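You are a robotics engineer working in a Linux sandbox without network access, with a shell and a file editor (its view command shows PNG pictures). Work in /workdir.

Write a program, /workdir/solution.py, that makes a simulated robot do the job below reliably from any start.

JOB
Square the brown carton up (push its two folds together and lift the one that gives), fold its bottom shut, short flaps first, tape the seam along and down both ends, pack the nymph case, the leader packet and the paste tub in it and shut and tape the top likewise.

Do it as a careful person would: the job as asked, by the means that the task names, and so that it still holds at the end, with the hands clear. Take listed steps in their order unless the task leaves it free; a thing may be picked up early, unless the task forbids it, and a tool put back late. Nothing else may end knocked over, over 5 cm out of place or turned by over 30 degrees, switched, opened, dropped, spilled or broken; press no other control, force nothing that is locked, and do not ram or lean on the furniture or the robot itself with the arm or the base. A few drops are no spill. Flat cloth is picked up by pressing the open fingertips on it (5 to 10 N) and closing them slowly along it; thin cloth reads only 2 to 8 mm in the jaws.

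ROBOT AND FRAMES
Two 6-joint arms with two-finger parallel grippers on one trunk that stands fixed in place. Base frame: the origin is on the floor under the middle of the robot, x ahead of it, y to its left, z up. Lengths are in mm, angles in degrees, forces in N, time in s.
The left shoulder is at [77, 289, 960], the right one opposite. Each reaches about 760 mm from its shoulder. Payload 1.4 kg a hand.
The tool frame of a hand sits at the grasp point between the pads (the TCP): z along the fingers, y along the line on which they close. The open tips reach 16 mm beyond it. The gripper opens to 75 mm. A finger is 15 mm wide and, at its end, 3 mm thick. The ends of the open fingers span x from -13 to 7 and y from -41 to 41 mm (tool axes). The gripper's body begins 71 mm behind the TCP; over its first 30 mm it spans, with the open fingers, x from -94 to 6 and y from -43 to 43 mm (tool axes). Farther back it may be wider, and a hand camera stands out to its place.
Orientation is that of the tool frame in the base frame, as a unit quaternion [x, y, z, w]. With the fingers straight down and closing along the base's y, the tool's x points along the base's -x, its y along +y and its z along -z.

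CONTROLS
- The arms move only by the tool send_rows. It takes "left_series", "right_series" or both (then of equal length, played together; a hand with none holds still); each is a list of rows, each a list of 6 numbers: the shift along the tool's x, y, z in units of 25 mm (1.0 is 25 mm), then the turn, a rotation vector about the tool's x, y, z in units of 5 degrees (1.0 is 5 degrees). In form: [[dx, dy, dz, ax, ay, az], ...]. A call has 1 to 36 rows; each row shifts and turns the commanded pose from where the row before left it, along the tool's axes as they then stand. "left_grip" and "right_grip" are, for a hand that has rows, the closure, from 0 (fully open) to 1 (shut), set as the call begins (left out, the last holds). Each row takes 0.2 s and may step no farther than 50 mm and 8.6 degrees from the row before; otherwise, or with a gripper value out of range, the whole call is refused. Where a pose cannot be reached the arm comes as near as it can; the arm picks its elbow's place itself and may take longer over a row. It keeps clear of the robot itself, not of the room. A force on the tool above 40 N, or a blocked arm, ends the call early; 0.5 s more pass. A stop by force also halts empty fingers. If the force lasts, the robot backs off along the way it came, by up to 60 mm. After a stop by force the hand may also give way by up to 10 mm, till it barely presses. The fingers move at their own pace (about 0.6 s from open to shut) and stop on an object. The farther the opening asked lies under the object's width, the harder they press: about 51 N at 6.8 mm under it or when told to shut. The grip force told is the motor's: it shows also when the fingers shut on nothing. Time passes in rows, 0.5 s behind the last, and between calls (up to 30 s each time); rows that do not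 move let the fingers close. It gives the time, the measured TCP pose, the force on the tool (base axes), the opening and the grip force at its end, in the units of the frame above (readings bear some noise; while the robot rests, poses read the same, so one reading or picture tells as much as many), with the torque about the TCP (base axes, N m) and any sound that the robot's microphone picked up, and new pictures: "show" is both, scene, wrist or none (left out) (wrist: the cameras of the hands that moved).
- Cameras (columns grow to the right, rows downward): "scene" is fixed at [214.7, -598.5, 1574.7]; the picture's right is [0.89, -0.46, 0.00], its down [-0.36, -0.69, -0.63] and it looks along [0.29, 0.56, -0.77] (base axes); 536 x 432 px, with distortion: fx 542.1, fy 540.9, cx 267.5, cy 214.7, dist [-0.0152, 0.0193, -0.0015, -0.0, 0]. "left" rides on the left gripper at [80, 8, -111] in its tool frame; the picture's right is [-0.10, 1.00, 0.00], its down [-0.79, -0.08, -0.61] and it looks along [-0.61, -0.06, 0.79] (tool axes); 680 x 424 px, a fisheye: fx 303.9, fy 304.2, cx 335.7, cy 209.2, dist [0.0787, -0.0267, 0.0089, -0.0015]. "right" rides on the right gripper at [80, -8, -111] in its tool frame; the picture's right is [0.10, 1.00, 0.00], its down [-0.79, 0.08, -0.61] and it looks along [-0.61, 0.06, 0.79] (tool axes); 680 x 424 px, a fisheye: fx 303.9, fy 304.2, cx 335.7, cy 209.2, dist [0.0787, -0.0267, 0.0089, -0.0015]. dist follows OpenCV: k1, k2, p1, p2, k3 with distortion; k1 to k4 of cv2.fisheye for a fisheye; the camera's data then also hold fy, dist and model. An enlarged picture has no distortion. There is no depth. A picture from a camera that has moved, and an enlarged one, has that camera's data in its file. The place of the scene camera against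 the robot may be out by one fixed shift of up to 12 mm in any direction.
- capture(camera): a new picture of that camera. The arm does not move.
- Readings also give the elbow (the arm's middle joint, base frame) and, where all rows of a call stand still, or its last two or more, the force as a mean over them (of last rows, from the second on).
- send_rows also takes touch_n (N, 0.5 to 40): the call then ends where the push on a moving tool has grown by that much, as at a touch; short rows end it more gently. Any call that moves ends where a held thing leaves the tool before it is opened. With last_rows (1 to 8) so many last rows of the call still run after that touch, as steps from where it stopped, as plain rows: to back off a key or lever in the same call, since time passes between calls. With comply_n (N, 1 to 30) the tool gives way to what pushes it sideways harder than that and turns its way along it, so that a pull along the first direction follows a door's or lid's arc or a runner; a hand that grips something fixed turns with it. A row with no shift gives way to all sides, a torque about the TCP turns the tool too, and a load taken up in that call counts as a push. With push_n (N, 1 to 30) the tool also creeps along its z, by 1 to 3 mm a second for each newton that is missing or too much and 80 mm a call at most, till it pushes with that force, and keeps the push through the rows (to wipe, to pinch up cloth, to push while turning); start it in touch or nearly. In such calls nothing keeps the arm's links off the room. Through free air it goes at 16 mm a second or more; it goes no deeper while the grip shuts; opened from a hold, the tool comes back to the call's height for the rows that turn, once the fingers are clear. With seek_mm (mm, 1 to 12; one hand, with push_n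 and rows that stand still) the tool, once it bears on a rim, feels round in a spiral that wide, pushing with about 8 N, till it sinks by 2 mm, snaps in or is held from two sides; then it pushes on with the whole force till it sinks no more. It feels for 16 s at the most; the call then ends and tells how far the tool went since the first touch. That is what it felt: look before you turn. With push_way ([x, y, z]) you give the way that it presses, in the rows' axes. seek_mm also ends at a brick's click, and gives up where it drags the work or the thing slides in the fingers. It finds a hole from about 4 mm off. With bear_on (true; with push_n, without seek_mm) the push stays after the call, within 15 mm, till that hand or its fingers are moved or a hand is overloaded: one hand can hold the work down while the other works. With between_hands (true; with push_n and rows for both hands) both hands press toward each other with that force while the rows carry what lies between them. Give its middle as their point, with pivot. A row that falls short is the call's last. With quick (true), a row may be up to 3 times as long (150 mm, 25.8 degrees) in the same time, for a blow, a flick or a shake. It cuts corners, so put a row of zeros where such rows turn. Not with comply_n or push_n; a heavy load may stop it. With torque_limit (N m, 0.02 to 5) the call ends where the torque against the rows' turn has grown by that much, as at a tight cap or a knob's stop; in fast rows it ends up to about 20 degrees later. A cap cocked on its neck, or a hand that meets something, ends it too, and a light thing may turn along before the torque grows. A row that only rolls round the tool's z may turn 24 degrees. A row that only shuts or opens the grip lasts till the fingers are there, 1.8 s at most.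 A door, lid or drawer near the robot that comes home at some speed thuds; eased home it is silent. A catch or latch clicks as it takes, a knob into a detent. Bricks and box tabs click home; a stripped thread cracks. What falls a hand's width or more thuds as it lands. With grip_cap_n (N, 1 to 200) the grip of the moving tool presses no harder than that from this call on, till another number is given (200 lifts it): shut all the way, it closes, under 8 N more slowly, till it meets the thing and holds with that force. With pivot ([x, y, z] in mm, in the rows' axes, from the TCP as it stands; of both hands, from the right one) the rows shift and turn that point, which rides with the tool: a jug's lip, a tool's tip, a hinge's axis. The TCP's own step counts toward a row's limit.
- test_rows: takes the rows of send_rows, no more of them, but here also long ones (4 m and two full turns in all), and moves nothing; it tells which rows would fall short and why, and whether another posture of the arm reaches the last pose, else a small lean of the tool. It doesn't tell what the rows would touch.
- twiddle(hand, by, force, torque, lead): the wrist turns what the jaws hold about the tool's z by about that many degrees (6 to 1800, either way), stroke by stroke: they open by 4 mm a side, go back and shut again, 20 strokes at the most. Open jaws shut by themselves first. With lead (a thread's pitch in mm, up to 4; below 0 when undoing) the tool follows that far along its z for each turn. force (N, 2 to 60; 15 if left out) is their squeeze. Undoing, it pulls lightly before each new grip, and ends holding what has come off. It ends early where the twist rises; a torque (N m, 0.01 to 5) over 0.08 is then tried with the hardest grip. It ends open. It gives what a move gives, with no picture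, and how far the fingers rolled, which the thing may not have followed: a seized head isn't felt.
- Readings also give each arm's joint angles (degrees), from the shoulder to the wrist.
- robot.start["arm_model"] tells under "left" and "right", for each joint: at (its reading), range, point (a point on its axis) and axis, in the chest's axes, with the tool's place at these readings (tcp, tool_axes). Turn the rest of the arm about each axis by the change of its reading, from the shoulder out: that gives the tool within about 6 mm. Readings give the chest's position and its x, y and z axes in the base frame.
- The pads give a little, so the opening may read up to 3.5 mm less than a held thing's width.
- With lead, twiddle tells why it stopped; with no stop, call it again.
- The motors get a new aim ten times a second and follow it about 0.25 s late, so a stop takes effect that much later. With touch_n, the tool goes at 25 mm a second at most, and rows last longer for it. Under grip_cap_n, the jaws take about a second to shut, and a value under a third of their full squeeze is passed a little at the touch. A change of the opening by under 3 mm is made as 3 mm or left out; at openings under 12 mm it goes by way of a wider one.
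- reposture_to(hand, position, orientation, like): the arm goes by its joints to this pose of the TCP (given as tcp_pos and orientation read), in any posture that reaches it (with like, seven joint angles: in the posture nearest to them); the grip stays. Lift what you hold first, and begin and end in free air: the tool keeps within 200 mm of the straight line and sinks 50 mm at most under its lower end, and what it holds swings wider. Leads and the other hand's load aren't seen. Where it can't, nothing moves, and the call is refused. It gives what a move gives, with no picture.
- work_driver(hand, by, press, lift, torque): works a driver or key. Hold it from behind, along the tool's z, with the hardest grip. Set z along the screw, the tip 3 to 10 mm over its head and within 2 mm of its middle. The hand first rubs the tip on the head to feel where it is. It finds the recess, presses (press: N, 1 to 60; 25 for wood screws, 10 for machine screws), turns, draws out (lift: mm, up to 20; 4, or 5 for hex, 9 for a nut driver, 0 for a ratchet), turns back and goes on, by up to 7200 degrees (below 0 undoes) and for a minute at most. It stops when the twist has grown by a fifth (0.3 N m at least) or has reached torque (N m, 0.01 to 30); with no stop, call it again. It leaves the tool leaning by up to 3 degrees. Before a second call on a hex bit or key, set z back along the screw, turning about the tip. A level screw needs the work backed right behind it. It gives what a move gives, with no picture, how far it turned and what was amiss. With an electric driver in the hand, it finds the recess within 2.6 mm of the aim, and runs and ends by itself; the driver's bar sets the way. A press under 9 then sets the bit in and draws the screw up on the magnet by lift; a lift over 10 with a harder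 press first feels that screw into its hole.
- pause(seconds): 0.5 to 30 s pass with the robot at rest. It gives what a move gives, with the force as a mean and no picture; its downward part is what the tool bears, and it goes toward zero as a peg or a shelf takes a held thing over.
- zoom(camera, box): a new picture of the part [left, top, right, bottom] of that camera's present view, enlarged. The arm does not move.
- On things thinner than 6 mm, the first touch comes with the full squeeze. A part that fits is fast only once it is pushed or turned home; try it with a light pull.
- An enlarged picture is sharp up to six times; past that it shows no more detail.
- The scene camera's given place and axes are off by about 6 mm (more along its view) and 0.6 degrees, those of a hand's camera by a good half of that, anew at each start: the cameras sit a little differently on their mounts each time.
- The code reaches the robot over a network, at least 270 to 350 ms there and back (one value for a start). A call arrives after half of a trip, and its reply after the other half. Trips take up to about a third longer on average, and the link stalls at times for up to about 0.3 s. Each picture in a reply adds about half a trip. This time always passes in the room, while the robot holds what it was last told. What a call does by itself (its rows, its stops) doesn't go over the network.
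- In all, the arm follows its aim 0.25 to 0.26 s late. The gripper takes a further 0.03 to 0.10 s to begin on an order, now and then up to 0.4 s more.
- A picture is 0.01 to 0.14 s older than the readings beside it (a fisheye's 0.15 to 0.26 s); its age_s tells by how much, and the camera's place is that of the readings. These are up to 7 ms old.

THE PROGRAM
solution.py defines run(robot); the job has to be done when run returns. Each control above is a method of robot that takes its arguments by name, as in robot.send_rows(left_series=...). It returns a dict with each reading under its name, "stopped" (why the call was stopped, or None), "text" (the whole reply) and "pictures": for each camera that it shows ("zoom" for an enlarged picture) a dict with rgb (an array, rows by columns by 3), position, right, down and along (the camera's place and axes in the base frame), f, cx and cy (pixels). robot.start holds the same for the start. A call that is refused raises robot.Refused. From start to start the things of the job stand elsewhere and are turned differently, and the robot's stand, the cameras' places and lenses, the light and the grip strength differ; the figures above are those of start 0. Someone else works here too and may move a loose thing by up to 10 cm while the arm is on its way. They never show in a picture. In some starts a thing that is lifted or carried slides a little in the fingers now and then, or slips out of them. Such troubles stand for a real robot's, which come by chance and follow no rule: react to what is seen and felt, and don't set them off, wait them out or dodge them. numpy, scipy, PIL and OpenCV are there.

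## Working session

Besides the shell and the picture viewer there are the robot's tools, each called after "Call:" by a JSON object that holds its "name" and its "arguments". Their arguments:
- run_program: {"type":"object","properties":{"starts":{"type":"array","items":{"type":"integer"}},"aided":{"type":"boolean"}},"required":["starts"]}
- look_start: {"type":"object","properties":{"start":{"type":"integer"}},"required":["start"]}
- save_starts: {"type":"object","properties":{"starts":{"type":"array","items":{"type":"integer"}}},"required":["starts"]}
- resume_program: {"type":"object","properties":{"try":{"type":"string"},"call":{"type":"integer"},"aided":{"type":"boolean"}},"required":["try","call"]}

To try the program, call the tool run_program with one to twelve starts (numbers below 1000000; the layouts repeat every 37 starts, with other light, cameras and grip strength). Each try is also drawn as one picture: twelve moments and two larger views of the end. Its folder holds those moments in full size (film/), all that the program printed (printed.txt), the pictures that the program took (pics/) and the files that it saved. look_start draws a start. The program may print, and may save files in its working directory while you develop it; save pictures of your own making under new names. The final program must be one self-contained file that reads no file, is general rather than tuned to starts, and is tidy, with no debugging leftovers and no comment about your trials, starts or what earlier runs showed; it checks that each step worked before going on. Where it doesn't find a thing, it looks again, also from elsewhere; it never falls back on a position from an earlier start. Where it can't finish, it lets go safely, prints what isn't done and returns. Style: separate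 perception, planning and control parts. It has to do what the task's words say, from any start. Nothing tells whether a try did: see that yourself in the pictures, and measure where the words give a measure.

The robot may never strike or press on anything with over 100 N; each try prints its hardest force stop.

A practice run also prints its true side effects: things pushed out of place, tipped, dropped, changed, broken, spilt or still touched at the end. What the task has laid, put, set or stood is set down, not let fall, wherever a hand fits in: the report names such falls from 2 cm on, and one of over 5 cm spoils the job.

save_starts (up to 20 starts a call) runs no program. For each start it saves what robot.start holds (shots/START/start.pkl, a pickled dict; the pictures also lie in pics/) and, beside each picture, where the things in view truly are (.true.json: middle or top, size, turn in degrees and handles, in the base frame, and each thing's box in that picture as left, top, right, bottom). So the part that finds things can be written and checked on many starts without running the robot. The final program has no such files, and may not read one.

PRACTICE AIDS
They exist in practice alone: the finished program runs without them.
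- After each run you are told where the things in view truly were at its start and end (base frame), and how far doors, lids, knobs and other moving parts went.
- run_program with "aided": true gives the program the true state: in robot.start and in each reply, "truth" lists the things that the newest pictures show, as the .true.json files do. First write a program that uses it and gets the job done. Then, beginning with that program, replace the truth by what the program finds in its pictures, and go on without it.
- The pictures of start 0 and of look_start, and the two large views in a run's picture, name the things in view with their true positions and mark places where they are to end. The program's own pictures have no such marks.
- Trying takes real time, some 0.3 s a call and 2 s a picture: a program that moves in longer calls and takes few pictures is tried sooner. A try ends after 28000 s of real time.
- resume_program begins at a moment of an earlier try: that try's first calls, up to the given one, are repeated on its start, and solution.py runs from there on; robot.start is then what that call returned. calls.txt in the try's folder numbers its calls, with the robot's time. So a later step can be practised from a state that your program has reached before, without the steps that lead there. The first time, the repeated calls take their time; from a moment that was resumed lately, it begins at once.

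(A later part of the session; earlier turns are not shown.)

```bash
cd /workdir && sed -n 1,620p solution.py
```

```text
"""Squares a carton up, tapes its bottom, packs three items in it and tapes its top.

The parts, in their order: geometry and the arm's model, the things of the job, perception (cameras, looks,
fitting, finding), planning (poses of the hands) and control (moving the arms, the steps of the job).
"""
import collections
import contextlib
import math
import re

import cv2
import numpy as np
from scipy.linalg import block_diag
from scipy.spatial.transform import Rotation

# ---------------------------------------------------------------- geometry
# Poses are 4 x 4 matrices; lengths are in mm and angles in degrees.

X, Y, Z = np.eye(3)
HANDS = ('left', 'right')
SIDE = {'left': 1.0, 'right': -1.0}


def vec(*a):
    return np.array(a, float)


def unit(v):
    return np.asarray(v, float) / np.linalg.norm(v)


def sin(deg):
    return math.sin(math.radians(deg))


def cos(deg):
    return math.cos(math.radians(deg))


def wrap(deg, period=360.0):
    return (deg + period / 2) % period - period / 2


def heading(v):
    return math.degrees(math.atan2(v[1], v[0]))


def from_rotvec(v):
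    return Rotation.from_rotvec(np.radians(v)).as_matrix()


def rotvec(R):
    return np.degrees(Rotation.from_matrix(R[:3, :3]).as_rotvec())


def rot(axis, deg):
    return from_rotvec(unit(axis) * deg)


def frame(z, x):
    """The orientation with this z axis whose x axis lies nearest to the given one."""
    z = unit(z)
    x = unit(x - z * (x @ z))
    return np.column_stack([x, np.cross(z, x), z])


def pose(p=(0, 0, 0), R=np.eye(3)):
    T = np.eye(4)
    T[:3, :3], T[:3, 3] = R, p
    return T


def pos(T):
    return T[:3, 3].copy()


def inv(T):
    return pose(-T[:3, :3].T @ T[:3, 3], T[:3, :3].T)


def apply(T, points):
    return np.asarray(points, float) @ T[:3, :3].T + T[:3, 3]


def shifted(T, v):
    return pose(pos(T) + v, T[:3, :3])


def placed(x, y, z, yaw):
    return pose((x, y, z), rot(Z, yaw))


def blend(A, B, t):
    turn = rotvec(A[:3, :3].T @ B[:3, :3])
    return pose(pos(A) + t * (pos(B) - pos(A)), A[:3, :3] @ from_rotvec(t * turn))


def gap(A, B):
    """Distance and angle between two poses."""
    return np.linalg.norm(pos(A) - pos(B)), np.linalg.norm(rotvec(A[:3, :3].T @ B[:3, :3]))


DOWN = frame(-Z, -X)
TIP = 16.0


def tip_at(p, R):
    """The tool pose that puts the fingertips at p."""
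    return pose(p - TIP * R[:, 2], R)


def tip_of(T):
    return apply(T, (0, 0, TIP))


# ---------------------------------------------------------------- arm model

LIMITS = np.array([[-148, 173], [-88, 118], [2, 175], [-88, 88], [2, 178], [-118, 118]], float)
STIFFNESS = vec(300, 250, 250, 13, 13, 7)        # N m per radian
UPPER_ARM, FOREARM = 264.0, math.hypot(245, 60)
WRIST = vec(-44.0, 0, -166.3)                    # in the tool frame


def shoulder(hand):
    return vec(60, 300 * SIDE[hand], 960)


def joints(hand, T):
    """Joint angles for a tool pose, and the margin to the limits (below 0: out of reach)."""
    s = SIDE[hand]
    w = apply(T, WRIST) - shoulder(hand)
    azimuth = heading(w)
    R = rot(Z, -azimuth) @ T[:3, :3]
    yaw = math.degrees(math.asin(np.clip(R[1, 2], -1, 1)))
    pitch = wrap(math.degrees(math.atan2(-R[2, 2], R[0, 2])) - 90) + 90
    r = math.hypot(w[0], w[1]) - 20 - 74 * cos(pitch)
    h = w[2] + 74 * sin(pitch)
    d, a, b = math.hypot(r, h), UPPER_ARM, FOREARM
    elbow = math.acos(np.clip((a * a + b * b - d * d) / (2 * a * b), -1, 1))
    lift = math.atan2(h, r) + math.acos(np.clip((a * a + d * d - b * b) / (2 * a * d), -1, 1))
    q2 = 90 - math.degrees(lift)
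    q3 = 180 - math.degrees(elbow - math.atan2(60, 245))
    roll = heading((rot(Y, pitch) @ rot(Z, yaw) @ frame(X, -Z)).T @ R[:, 0])
    q = vec(-s * azimuth, q2, q3, pitch - q2 - q3 + 90, 90 + s * yaw, -s * roll)
    return q, min(np.min(q - LIMITS[:, 0]), np.min(LIMITS[:, 1] - q), a + b - d)


def forward(hand, q):
    """Tool pose for these joint angles, and the joints' centres from shoulder to wrist."""
    s = SIDE[hand]
    R = rot(Z, -s * q[0])
    points = [shoulder(hand) + R @ vec(20, 0, 0)]
    for angle, link in ((q[1], (0, 0, 264)), (q[2] - 90, (245, 0, 60)), (q[3], (74, 0, 0))):
        R = R @ rot(Y, angle)
        points.append(points[-1] + R @ vec(*link))
    R = R @ rot(Z, s * (q[4] - 90)) @ rot(X, -s * q[5]) @ frame(X, -Z)
    return pose(points[-1] - R @ WRIST, R), points


def jacobian(hand, T):
    """How the tool turns and shifts for each degree of each joint."""
    q, _ = joints(hand, T)
    here, *moved = (forward(hand, q + 0.01 * d)[0] for d in np.vstack([np.zeros(6), np.eye(6)]))
    return np.column_stack([np.r_[rotvec(M @ inv(here)), pos(M) - pos(here)] for M in moved]) / 0.01


def loaded(hand, T, pushes):
    """The command with which the soft arm stands at T while it exerts these (force, point) pairs."""
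    q, _ = joints(hand, T)
    here = forward(hand, q)[0]
    torque = np.zeros(6)
    for i in range(6):
        moved = forward(hand, q + 0.01 * np.eye(6)[i])[0]
        for force, at in pushes:
            point = apply(inv(T), at)
            torque[i] += (apply(moved, point) - apply(here, point)) @ force / 1000 / math.radians(0.01)
    return forward(hand, q + np.degrees(torque / STIFFNESS))[0] @ inv(here) @ T


def pressing(hand, T, force, at=None):
    return loaded(hand, T, [(force, tip_of(T) if at is None else at)])


# ---------------------------------------------------------------- the things of the job

TABLE = 730.0

# The carton's frame lies in the middle of its walls: x along the seam, z to the end being worked on.
HALF_LONG, HALF_SHORT, BOARD, FLAP = 100.0, 70.0, 3.5, 70.0
SHORT_HINGE, LONG_HINGE = 42.0, 46.0
SHUT_FACE = LONG_HINGE + BOARD
ON_FLAPS, ON_BOTTOM = TABLE + LONG_HINGE + FLAP, TABLE + 48
# The flat carton's frame lies under its middle: the bottom flaps point along -x, the folds lie on y.
FOLD = HALF_LONG + HALF_SHORT
FLAT_SIZE = (2 * (LONG_HINGE + FLAP), 2 * FOLD, 11.0)

# The gun's frame lies in its roller: x from the handle to the roller, z along the roller's axis.
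ROLLER, ROLLER_HALF = 12.0, 25.0
ON_WALL, ON_TOP = HALF_LONG + BOARD + ROLLER, SHUT_FACE + ROLLER
GUN_LEVEL = TABLE + 29
GUN_MIDDLE = vec(-141.5, 50.5, 0)
TAPE_ROLL = vec(-107.5, 60, 0)
GUN_WEIGHT = 5.0
ROLL_RADIUS = 54.0
GUN_OUTLINE = np.array([(x + r * cos(a), y + r * sin(a), 0) for a in range(0, 360, 30)
                        for x, y, r in ((0, 0, ROLLER), (-45, 25, 25), (*TAPE_ROLL[:2], ROLL_RADIUS))]
                       + [(u, v, 0) for u in range(-295, -160, 20) for v in (22, 45)])

CASE, PACKET, TUB = 'nymph case', 'leader packet', 'paste tub'
SIZE = {CASE: (96.0, 56.0, 26.0), PACKET: (80.0, 52.0, 28.0), TUB: (45.0, 45.0, 32.0)}


# What a hand's camera sees of its own gripper, in the tool frame; a finger's y counts from its pad.
FINGER = [(x, y, z) for x, depth, z in ((7, 2, 16), (-13, 2, 16), (7, 23, -56), (7, 23, -75), (-60, 23, -71)) for y in (0, depth)]
PALM = [(x, y, z) for x in (-90, 6) for y in range(-42, 43, 14) for z in (-71, -100)]


# ---------------------------------------------------------------- perception: the hands' cameras

PLAIN, CARD, RED, AMBER, ORANGE, TEAL, YELLOW, WHITE, DARK, WOOD, GREEN, GLARE = range(12)
GLOSSY = (YELLOW, TEAL)


def rising(x, low, high):
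    return np.clip((x - low) / (high - low), 0, 1)


def blurred(image, sigma):
    return cv2.GaussianBlur(image, (0, 0), sigma)


def tints(rgb, light, u, v):
    """How well each pixel fits each tint; light is its log brightness, u and v the log ratios red/green and green/blue."""
    grey = rising(np.hypot(u, v), 0.3, 0.15)
    rules = {PLAIN: [0 * u],
             CARD: [rising(v - u, -0.02, 0.08), rising(u, -0.08, 0.02), rising(v, 0.08, 0.16)],
             RED: [rising(u - v, 0.17, 0.4)],
             AMBER: [rising(v - u, 0.1, 0.3), rising(u, 0.15, 0.25)],
             ORANGE: [rising(u, 0.36, 0.48), rising(v, 0.2, 0.35)],
             TEAL: [rising(u, -0.1, -0.25), rising(v + 0.05 * u, 0.05, 0.01)],
             YELLOW: [rising(v - 2 * u, 0.1, 0.3), rising(u, -0.1, -0.03), rising(rgb[..., 0], 60, 95)],
             WHITE: [grey, rising(light, 4.6, 4.9)],
             DARK: [rising(light, 4.45, 4.1)],
             WOOD: [rising(v - 1.3 * u, 0.04, -0.02), rising(u, 0.1, 0.17), rising(u, 0.5, 0.42)],
             GREEN: [rising(u, -0.15, -0.3)],
             GLARE: [rising(rgb[..., 0], 200, 235), rising(rgb[..., 1], 225, 245)]}
    fits = np.array([np.min(rules[k], axis=0) for k in sorted(rules)], np.float32)
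    for k in GLOSSY:
        fits[k] = np.maximum(fits[k], fits[GLARE] * cv2.dilate(fits[k], np.ones((61, 61))))
    return fits


def washed_out(rgb):
    """How near each pixel is to the brightest that this picture shows."""
    level = rgb / np.percentile(rgb[::2, ::2], 99.9, axis=(0, 1)).clip(200)
    return np.minimum(rising(level[..., 0], 0.78, 0.88), rising(level[..., 1], 0.88, 0.95))


class Calibration:
    """What the pictures have shown of the readings' errors.

    Each arm has six joint offsets, a sag, and a turn and a shift of the camera on its mount. The offsets turn
    the tool but hardly shift it where it points down ahead of the shoulder.
    """

    def __init__(self):
        self.zeroed = {h: jacobian(h, pose((400, 300 * SIDE[h], 800), DOWN)) * vec(0, 0, 0, 1, 1, 1)[:, None] for h in HANDS}
        spread = vec(0.6, 0.7, 0.6, 2.9, 1.7, 1.8, 3.5, 0.4, 0.4, 0.4, 2.5, 2.5, 3.5)
        self.mean, self.untaught = np.tile(-3.0 * (np.arange(13) == 6), 2), np.diag(np.tile(spread, 2) ** 2)
        self.covariance = self.untaught
        self.casts = {h: [] for h in HANDS}

    def cast(self, hand, grey):
        """A camera's colour cast, from this and all earlier readings of what is known to be grey."""
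        self.casts[hand].append(grey)
        return np.mean(self.casts[hand], axis=0)

    def effect(self, hand, T, camera=None):
        """The matrix that gives the turn and the shift of a tool or its camera."""
        mount = np.zeros((6, 6))
        if camera is not None:
            axes = camera[:3, :3]
            mount = np.block([[axes, 0 * axes], [np.radians(np.cross(axes.T, pos(T) - pos(camera)).T), axes]])
        own = np.column_stack([jacobian(hand, T) - self.zeroed[hand], np.eye(6)[5], mount])
        return np.hstack([own * (h == hand) for h in HANDS])

    def corrected(self, hand, T):
        """Where the tool truly is when it is read at T."""
        turn, shift = np.split(self.effect(hand, T) @ self.mean, 2)
        return pose(pos(T) + shift, from_rotvec(turn) @ T[:3, :3])

    def expect(self, views):
        """The mean and the covariance of these views' errors."""
        effect = np.vstack([view.effect for view in views])
        play = np.diag(np.tile(vec(0.45, 0.45, 0.45, 2, 2, 2) ** 2, len(views)))
        return effect @ self.mean, effect @ self.covariance @ effect.T + play

    def learn(self, views, errors, covariance):
        expected, scatter = self.expect(views)
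        gain = self.covariance @ np.vstack([view.effect for view in views]).T @ np.linalg.inv(scatter)
        self.mean = self.mean + gain @ (errors - expected)
        self.covariance = 0.99 * (self.covariance - gain @ (scatter - covariance) @ gain.T) + 0.01 * self.untaught


class View:
    """A picture of a hand's fisheye camera. Its error is a turn about the tool point and a shift."""

    def __init__(self, picture, tcp, hand, width, calibration):
        self.tcp, self.hand, self.calibration = tcp, hand, calibration
        axes = np.column_stack([picture[k] for k in ('right', 'down', 'along')])
        self.camera = pose(picture['position'], Rotation.from_matrix(axes).as_matrix())
        self.focal = vec(picture['f'], picture['fy'])
        self.centre = vec(picture['cx'], picture['cy'])
        self.lens = np.r_[np.asarray(picture['dist'], float)[::-1], 1.0]
        rgb = blurred(np.asarray(picture['rgb'], np.float32), 0.9)
        self.clear, gripper = self.unhidden(rgb.shape[:2], width)
        logs = np.log(rgb + 10)
        hue = logs[..., :2] - logs[..., 1:]
        light, (u, v) = logs.mean(2), np.moveaxis(hue - calibration.cast(hand, np.median(hue[gripper], axis=0)), 2, 0)
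        self.colour = np.dstack([light, 2.5 * (v - u), u + v])
        self.tints = tints(rgb, light, blurred(u, 0.8), blurred(v, 0.8))
        self.washed_out = washed_out(rgb)
        self.mesh = 8 * np.argwhere(self.clear[::8, ::8])[:, ::-1]
        self.mesh_rays = self.rays(self.mesh, np.eye(4))
        self.effect = calibration.effect(hand, tcp, self.camera)

    def corrected(self, error=None):
        """The camera's pose with this error, or else with the one that the calibration expects."""
        error = self.effect @ self.calibration.mean if error is None else error
        about = pose(pos(self.tcp))
        return about @ pose(error[3:], from_rotvec(error[:3])) @ inv(about) @ self.camera

    def project(self, points, camera):
        p = apply(inv(camera), points)
        across = np.hypot(p[..., 0], p[..., 1]) + 1e-9
        angle = np.minimum(np.arctan2(across, p[..., 2]), 1.6)
        return p[..., :2] * (angle * np.polyval(self.lens, angle ** 2) / across)[..., None] * self.focal + self.centre

    def rays(self, pixels, camera):
        q = (np.asarray(pixels, float) - self.centre) / self.focal
        radius = np.linalg.norm(q, axis=-1, keepdims=True) + 1e-9
        angles = np.linspace(0, 1.6, 400)
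        angle = np.interp(radius, angles * np.polyval(self.lens, angles ** 2), angles)
        ways = np.concatenate([q / radius * np.sin(angle), np.cos(angle)], axis=-1)
        return ways @ camera[:3, :3].T

    def unhidden(self, size, width):
        """Of the pixels inside the lens's circle, those that lie beside the gripper and those that lie on it."""
        lit = cv2.circle(np.zeros(size, np.uint8), tuple(int(c) for c in self.centre), 335, 1, -1)
        clear = lit.copy()
        finger = [(x, width / 2 + y, z) for x, y, z in FINGER]
        for solid in (finger, finger * vec(1, -1, 1), PALM):
            outline = cv2.convexHull(self.project(apply(self.tcp, solid), self.camera).astype(np.int32))
            cv2.fillConvexPoly(clear, outline, 0)
        return cv2.erode(clear, np.ones((9, 9)), borderValue=0), cv2.erode(lit - clear, np.ones((15, 15))) > 0

    def sees(self, pixels):
        column, row = np.moveaxis(np.rint(pixels).astype(int), -1, 0)
        return self.clear[row.clip(0, self.clear.shape[0] - 1), column.clip(0, self.clear.shape[1] - 1)] > 0


# ---------------------------------------------------------------- perception: how the things look
# A shape is a pair: an array of flat four-cornered faces, and the tint of each.

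def patch(xs, ys, z, tint):
    return vec([(xs[i], ys[j], z) for i, j in ((0, 0), (1, 0), (1, 1), (0, 1))]), [tint]


def disc(ring, z, tint):
    n = len(ring)
    return vec(*[[(*ring[i], z) for i in (k, k + 1, n - 2 - k, n - 1 - k)] for k in range(n // 2 - 1)]), [tint] * (n // 2 - 1)


def band(ring, zs, tint):
    sides = zip(ring, np.roll(ring, -1, 0))
    return vec(*[[(*a, zs[0]), (*b, zs[0]), (*b, zs[1]), (*a, zs[1])] for a, b in sides]), [tint] * len(ring)


def circle(centre, radius, n=14):
    return vec(*centre[:2]) + radius * (1 + 3.3 / n ** 2) * vec(*[(cos(a), sin(a)) for a in np.arange(n) * 360 / n])


def rectangle(xs, ys):
    return patch(xs, ys, 0, PLAIN)[0][0, :, :2]


def together(*shapes):
    return np.vstack([faces for faces, _ in shapes]), np.concatenate([tint for _, tint in shapes])


def prism(ring, zs, tint):
    return together(disc(ring, zs[1], tint), band(ring, zs, tint))


def block(size, tint):
    x, y, z = np.outer(size, (-0.5, 0.5))
    return prism(rectangle(x, y), z, tint)


FLAT, GUN = 'flat carton', 'tape gun'
SLOT = HALF_LONG - HALF_SHORT
LOOKS = {
    FLAT: together(patch((-116, 116), (-FOLD, FOLD), 10, CARD),
                   *[patch((44 * s, 116 * s), (SLOT - 2.2, SLOT + 2.2), 10.3, DARK) for s in (1, -1)]),
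    GUN: together(prism(rectangle((-295, -173), (22.5, 44.5)), (-15, 15), RED),
                  prism(circle(TAPE_ROLL, ROLL_RADIUS), (-24, 24), AMBER),
                  disc(circle(TAPE_ROLL, 37), 25, RED),
                  disc(circle((0, 0), ROLLER, 8), ROLLER_HALF, DARK)),
    CASE: together(block((94, 54, 26), ORANGE), patch((-43, 43), (-13, 24), 13.3, WHITE)),
    PACKET: block(SIZE[PACKET], TEAL),
    TUB: together(prism(circle((0, 0), 22.5), (8, 16), YELLOW), band(circle((0, 0), 21.5), (-16, 8), PLAIN))}
TAPE_RUN = vec((-50, -4.3), *[(12.5 * cos(a), 12.5 * sin(a)) for a in range(-99, 46, 24)])
ROLLER_LOOK = together(prism(circle((0, 0), ROLLER), (-26.5, 26.5), DARK), [part[:-1] for part in band(TAPE_RUN, (-24, 24), AMBER)])
LEVEL = {FLAT: TABLE, GUN: GUN_LEVEL, **{name: TABLE + size[2] / 2 for name, size in SIZE.items()}}
MIDDLE = collections.defaultdict(lambda: np.zeros(3), {GUN: GUN_MIDDLE})


class Carton(collections.namedtuple('Carton', 'pose shear shorts longs legs', defaults=(0.0, (0.0, 0.0), (0.0, 0.0), 0.0))):
    """The squared carton. Its flaps' angles are listed +x, -x and +y, -y; legs is that of the other end's."""

    def offset(self):
        """How far the shear shifts the middle of the -y wall along x."""
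        return -HALF_SHORT * sin(self.shear)

    def standing(self):
        return self.pose[2, 2] > 0.5

    def shut(self):
        return min(self.longs) > 78

    def params(self):
        return vec(*self.pose[:2, 3], 0, self.shear, *self.shorts, *self.longs)

    def changed(self, params):
        P = pose((*params[:2], self.pose[2, 3]), rot(Z, params[2]) @ self.pose[:3, :3])
        return Carton(P, params[3], tuple(params[4:6]), tuple(params[6:8]), self.legs)

    def shape(self):
        """The outer faces of the four flaps, the four walls and the other end's flaps."""
        across = vec(sin(self.shear), cos(self.shear), 0)
        sides = [(s * HALF_LONG * X, s * np.cross(across, Z), HALF_SHORT * across, SHORT_HINGE) for s in (1, -1)]
        sides += [(s * HALF_SHORT * across, s * Y, HALF_LONG * X, LONG_HINGE) for s in (1, -1)]
        flaps, walls, legs = [], [], []
        for (middle, out, half, hinge), angle in zip(sides, self.shorts + self.longs):
            roots = []
            for end, a, faces in ((Z, angle, flaps), (-Z, self.legs, legs)):
                root = middle + BOARD * out + end * (hinge + BOARD * sin(a))
                edge = root + FLAP * (end * cos(a) - out * sin(a)) - BOARD * out * (1 - cos(a))
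                faces.append([root - half, root + half, edge + half, edge - half])
                roots.append(root)
            wide = half + BOARD * unit(half)
            walls.append([roots[1] - wide, roots[1] + wide, roots[0] + wide, roots[0] - wide])
        return apply(self.pose, flaps + walls + legs), np.full(12, CARD)


# ---------------------------------------------------------------- perception: fitting shapes to pictures

def first_hits(origin, rays, faces):
    """The face that each ray meets first (-1: none), and how far off."""
    corners = faces - origin
    sides = (rays @ np.cross(corners, np.roll(corners, -1, 1)).reshape(-1, 3).T).reshape(len(rays), -1, 4)
    normals = face_normals(faces)
    depth = (normals * corners[:, 0]).sum(1) / (rays @ normals.T + 1e-12)
    depth[~(((sides >= 0).all(2) | (sides <= 0).all(2)) & (depth > 0))] = 1e6
    nearest = depth.min(1)
    return np.where(nearest < 1e6, depth.argmin(1), -1), nearest


def face_normals(faces):
    normals = np.cross(faces[:, 2] - faces[:, 0], faces[:, 3] - faces[:, 1])
    return normals / (np.linalg.norm(normals, axis=1, keepdims=True) + 1e-9)


def sampled(image, pixels):
    flat = np.asarray(pixels, np.float32).reshape(len(pixels), -1, 2)
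    return cv2.remap(image, flat, None, cv2.INTER_LINEAR, borderMode=cv2.BORDER_REPLICATE).reshape(*pixels.shape[:-1], -1)


class Outline:
    """Points on those edges of a shape that a camera can see, with the tints on both sides."""

    def __init__(self, view, camera, shape, spacing):
        faces, tint = shape
        self.view, self.spacing = view, spacing
        corners = view.project(faces, camera)
        lengths = np.linalg.norm(np.roll(corners, -1, 1) - corners, axis=2).clip(0, 600)
        counts = np.ceil(lengths.ravel() / spacing - 0.3).astype(int)
        edge = np.repeat(np.arange(len(counts)), counts)
        self.face, self.side = np.divmod(edge, 4)
        self.share = (np.cumsum(counts)[edge] - np.arange(len(edge)) - 0.5) / counts[edge]
        self.keep(view.sees(view.project(self.points(faces), camera)))
        self.inner = self.outer = self.face
        if len(self):
            self.keep_visible(camera, faces, tint)

    def __len__(self):
        return len(self.face)

    def keep(self, chosen):
        self.face, self.side, self.share = self.face[chosen], self.side[chosen], self.share[chosen]

    def keep_visible(self, camera, faces, tint):
        pixels, normals = self.image(faces, camera)
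        rays = self.view.rays(np.vstack([pixels - 0.8 * normals, pixels + 0.8 * normals]), camera)
        (inner, outer), (near, far) = (a.reshape(2, -1) for a in first_hits(pos(camera), rays, faces))
        depth = np.linalg.norm(self.points(faces) - pos(camera), axis=1)
        ways = face_normals(faces)
        bent = np.abs((ways[inner] * ways[outer]).sum(1)) < cos(35)
        joined = np.abs(far - depth) < 3 + 0.012 * depth
        shows = np.where(joined, (bent | (tint[inner] != tint[outer])) & (inner > outer), far > depth)
        chosen = (inner == self.face) & shows
        self.keep(chosen)
        self.inner, self.outer = tint[inner[chosen]], np.where(outer < 0, PLAIN, tint[outer])[chosen]

    def points(self, faces, further=0.0):
        start, end = faces[self.face, self.side], faces[self.face, (self.side + 1) % 4]
        return start + (self.share + further)[:, None] * (end - start)

    def image(self, faces, camera):
        """The points in the picture, and the normals that lead out of their faces."""
        points = self.points(faces)
        inward = points + 0.02 * (faces[self.face].mean(1) - points)
        pixels, ahead, within = self.view.project(np.stack([points, self.points(faces, 0.02), inward]), camera)
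        normals = (ahead - pixels)[:, ::-1] * (1, -1)
        normals *= np.sign((normals * (pixels - within)).sum(1))[:, None]
        return pixels, normals / (np.linalg.norm(normals, axis=1, keepdims=True) + 1e-12)

    def evidence(self, pixels, normals, reach):
        """How much each place along the normals, up to reach pixels either way, looks like the edge."""
        steps = np.arange(-reach - 3, reach + 4)[:, None, None] * normals[:, None, None]
        places = pixels[:, None, None] + steps + vec(-3, -1, 1, 3)[:, None] * (normals[:, ::-1] * (1, -1))[:, None, None]
        colour = sampled(self.view.colour, places).mean(2)
        step = np.linalg.norm(colour[:, 4:-2] - colour[:, 2:-4], axis=2)
        tint = np.zeros(colour.shape[:2])
        for k in set(self.inner) | set(self.outer):
            sign = (self.inner == k) * 1.0 - (self.outer == k)
            tint += sign[:, None] * sampled(self.view.tints[k], places).mean((2, 3))
        change = (tint[:, :-6] + tint[:, 1:-5] - tint[:, 5:-1] - tint[:, 6:]) / 2
        return step / (step + 0.15) + 0.5 * change

    def support(self, faces, camera, reach=2):
        """The evidence at each point, less what any place would give."""
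        if not len(self):
            return np.zeros(0)
        return self.evidence(*self.image(faces, camera), reach).max(1) - 0.4


def edge_maps(view):
    """Pictures at a third of the size: the edges in each of eight directions, then the tints."""
    if not hasattr(view, 'maps'):
        smooth = blurred(view.colour, 1.2)
        dx, dy = (cv2.Sobel(smooth, -1, *order, scale=0.3) for order in ((1, 0), (0, 1)))
        steps = [np.linalg.norm(dx * cos(a) + dy * sin(a), axis=2) for a in np.arange(8) * 22.5]
        steps = [np.maximum(steps[k] - 0.8 * steps[k - 4], 0) for k in range(8)]
        edges = [blurred(cv2.dilate(s / (s + 0.08), np.ones((5, 5))), 2) for s in steps]
        maps = [(e - 0.8 * blurred(e, 12)) * view.clear for e in edges]
        maps += [0.5 * (blurred(t, 2) - 0.5 * blurred(t, 12)) * view.clear for t in view.tints]
        view.maps = np.pad(np.array(maps, np.float32)[:, ::3, ::3], ((0, 0), (40, 40), (40, 40)))
    return view.maps


def best_shift(outline, faces, camera, slack):
    """The score and the shift in the picture at which an outline fits best; slack is the shift's spread."""
    pixels, normals = outline.image(faces, camera)
    reach = int(min(slack * 0.75, 16)) + 1
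    windows = np.lib.stride_tricks.sliding_window_view(edge_maps(outline.view), (2 * reach + 1,) * 2, (1, 2))

    def total(layer, places):
        column, row = (np.rint(places / 3).astype(int) + 40 - reach).T
        return windows[layer, row.clip(0, windows.shape[1] - 1), column.clip(0, windows.shape[2] - 1)].sum(0)

    scores = total(np.rint(np.arctan2(normals[:, 1], normals[:, 0]) * 8 / np.pi).astype(int) % 8, pixels)
    for tint, sign in ((outline.inner, -1), (outline.outer, 1)):
        m = (outline.inner != outline.outer) & (tint != PLAIN)
        scores += total(8 + tint[m], (pixels + 4 * sign * normals)[m]) - total(8 + tint[m], (pixels - 4 * sign * normals)[m])
    shifts = 3.0 * np.stack(np.meshgrid(*[np.arange(-reach, reach + 1)] * 2), -1)
    scores = scores * outline.spacing - 12 * (shifts ** 2).sum(2) / slack ** 2
    return scores.max(), shifts.reshape(-1, 2)[scores.argmax()]


class Fit:
    """Fits a shape's parameters, the first three being x, y and yaw, to pictures, together with the views' errors."""

    def __init__(self, views, shape, guess, spread):
        self.views, self.shape = views, shape
        self.guess, self.spread = vec(*guess), vec(*spread)
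        self.expected, self.scatter = views[0].calibration.expect(views)
        self.params, self.errors = self.guess.copy(), self.expected.reshape(-1, 6)
        self.covariance = block_diag(np.diag(self.spread ** 2), self.scatter)
        self.score = self.share = -1.0

    def camera(self, k, change=0.0):
        return self.views[k].corrected(self.errors[k] + change)

    def outlines(self, spacing):
        shape = self.shape(self.params)
        return [Outline(view, self.camera(k), shape, spacing) for k, view in enumerate(self.views)]

    def search(self, reach, step, yaws, spacing=9):
        """Tries places and turns round the guess."""
        offsets = np.arange(-(reach // step), reach // step + 1) * step
        moves = [vec(x, y, 0) for x in offsets for y in offsets if np.hypot(x, y) < reach + step / 2]
        cameras, best = [self.camera(k) for k in range(len(self.views))], (-np.inf,)
        ranges = np.linalg.norm([pos(c) - self.shape(self.guess)[0].mean((0, 1)) for c in cameras], axis=1)
        slacks = 6 * np.sqrt(np.diag(self.scatter).reshape(-1, 6)[:, :3].mean(1)) + 110 * step / ranges + 2
        for yaw in yaws:
            self.params = self.guess + yaw * (np.arange(len(self.guess)) == 2)
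            faces, outlines = self.shape(self.params)[0], self.outlines(spacing)
            for move in moves:
                found = [best_shift(o, faces + move, c, slack) if len(o) else (0, np.zeros(2))
                         for o, c, slack in zip(outlines, cameras, slacks)]
                score = sum(f[0] for f in found) - 6 * ((vec(*move[:2], yaw) / self.spread[:3]) ** 2).sum()
                if score > best[0]:
                    best = score, self.params + np.r_[move[:2], np.zeros(len(self.guess) - 2)], found, outlines
        _, self.params, found, outlines = best
        faces = self.shape(self.params)[0]
        aims = []
        for outline, camera, (_, shift) in zip(outlines, cameras, found):
            pixels, normals = outline.image(faces, camera)
            aims.append((pixels + shift, normals, np.full(len(outline), 0.5)))
```

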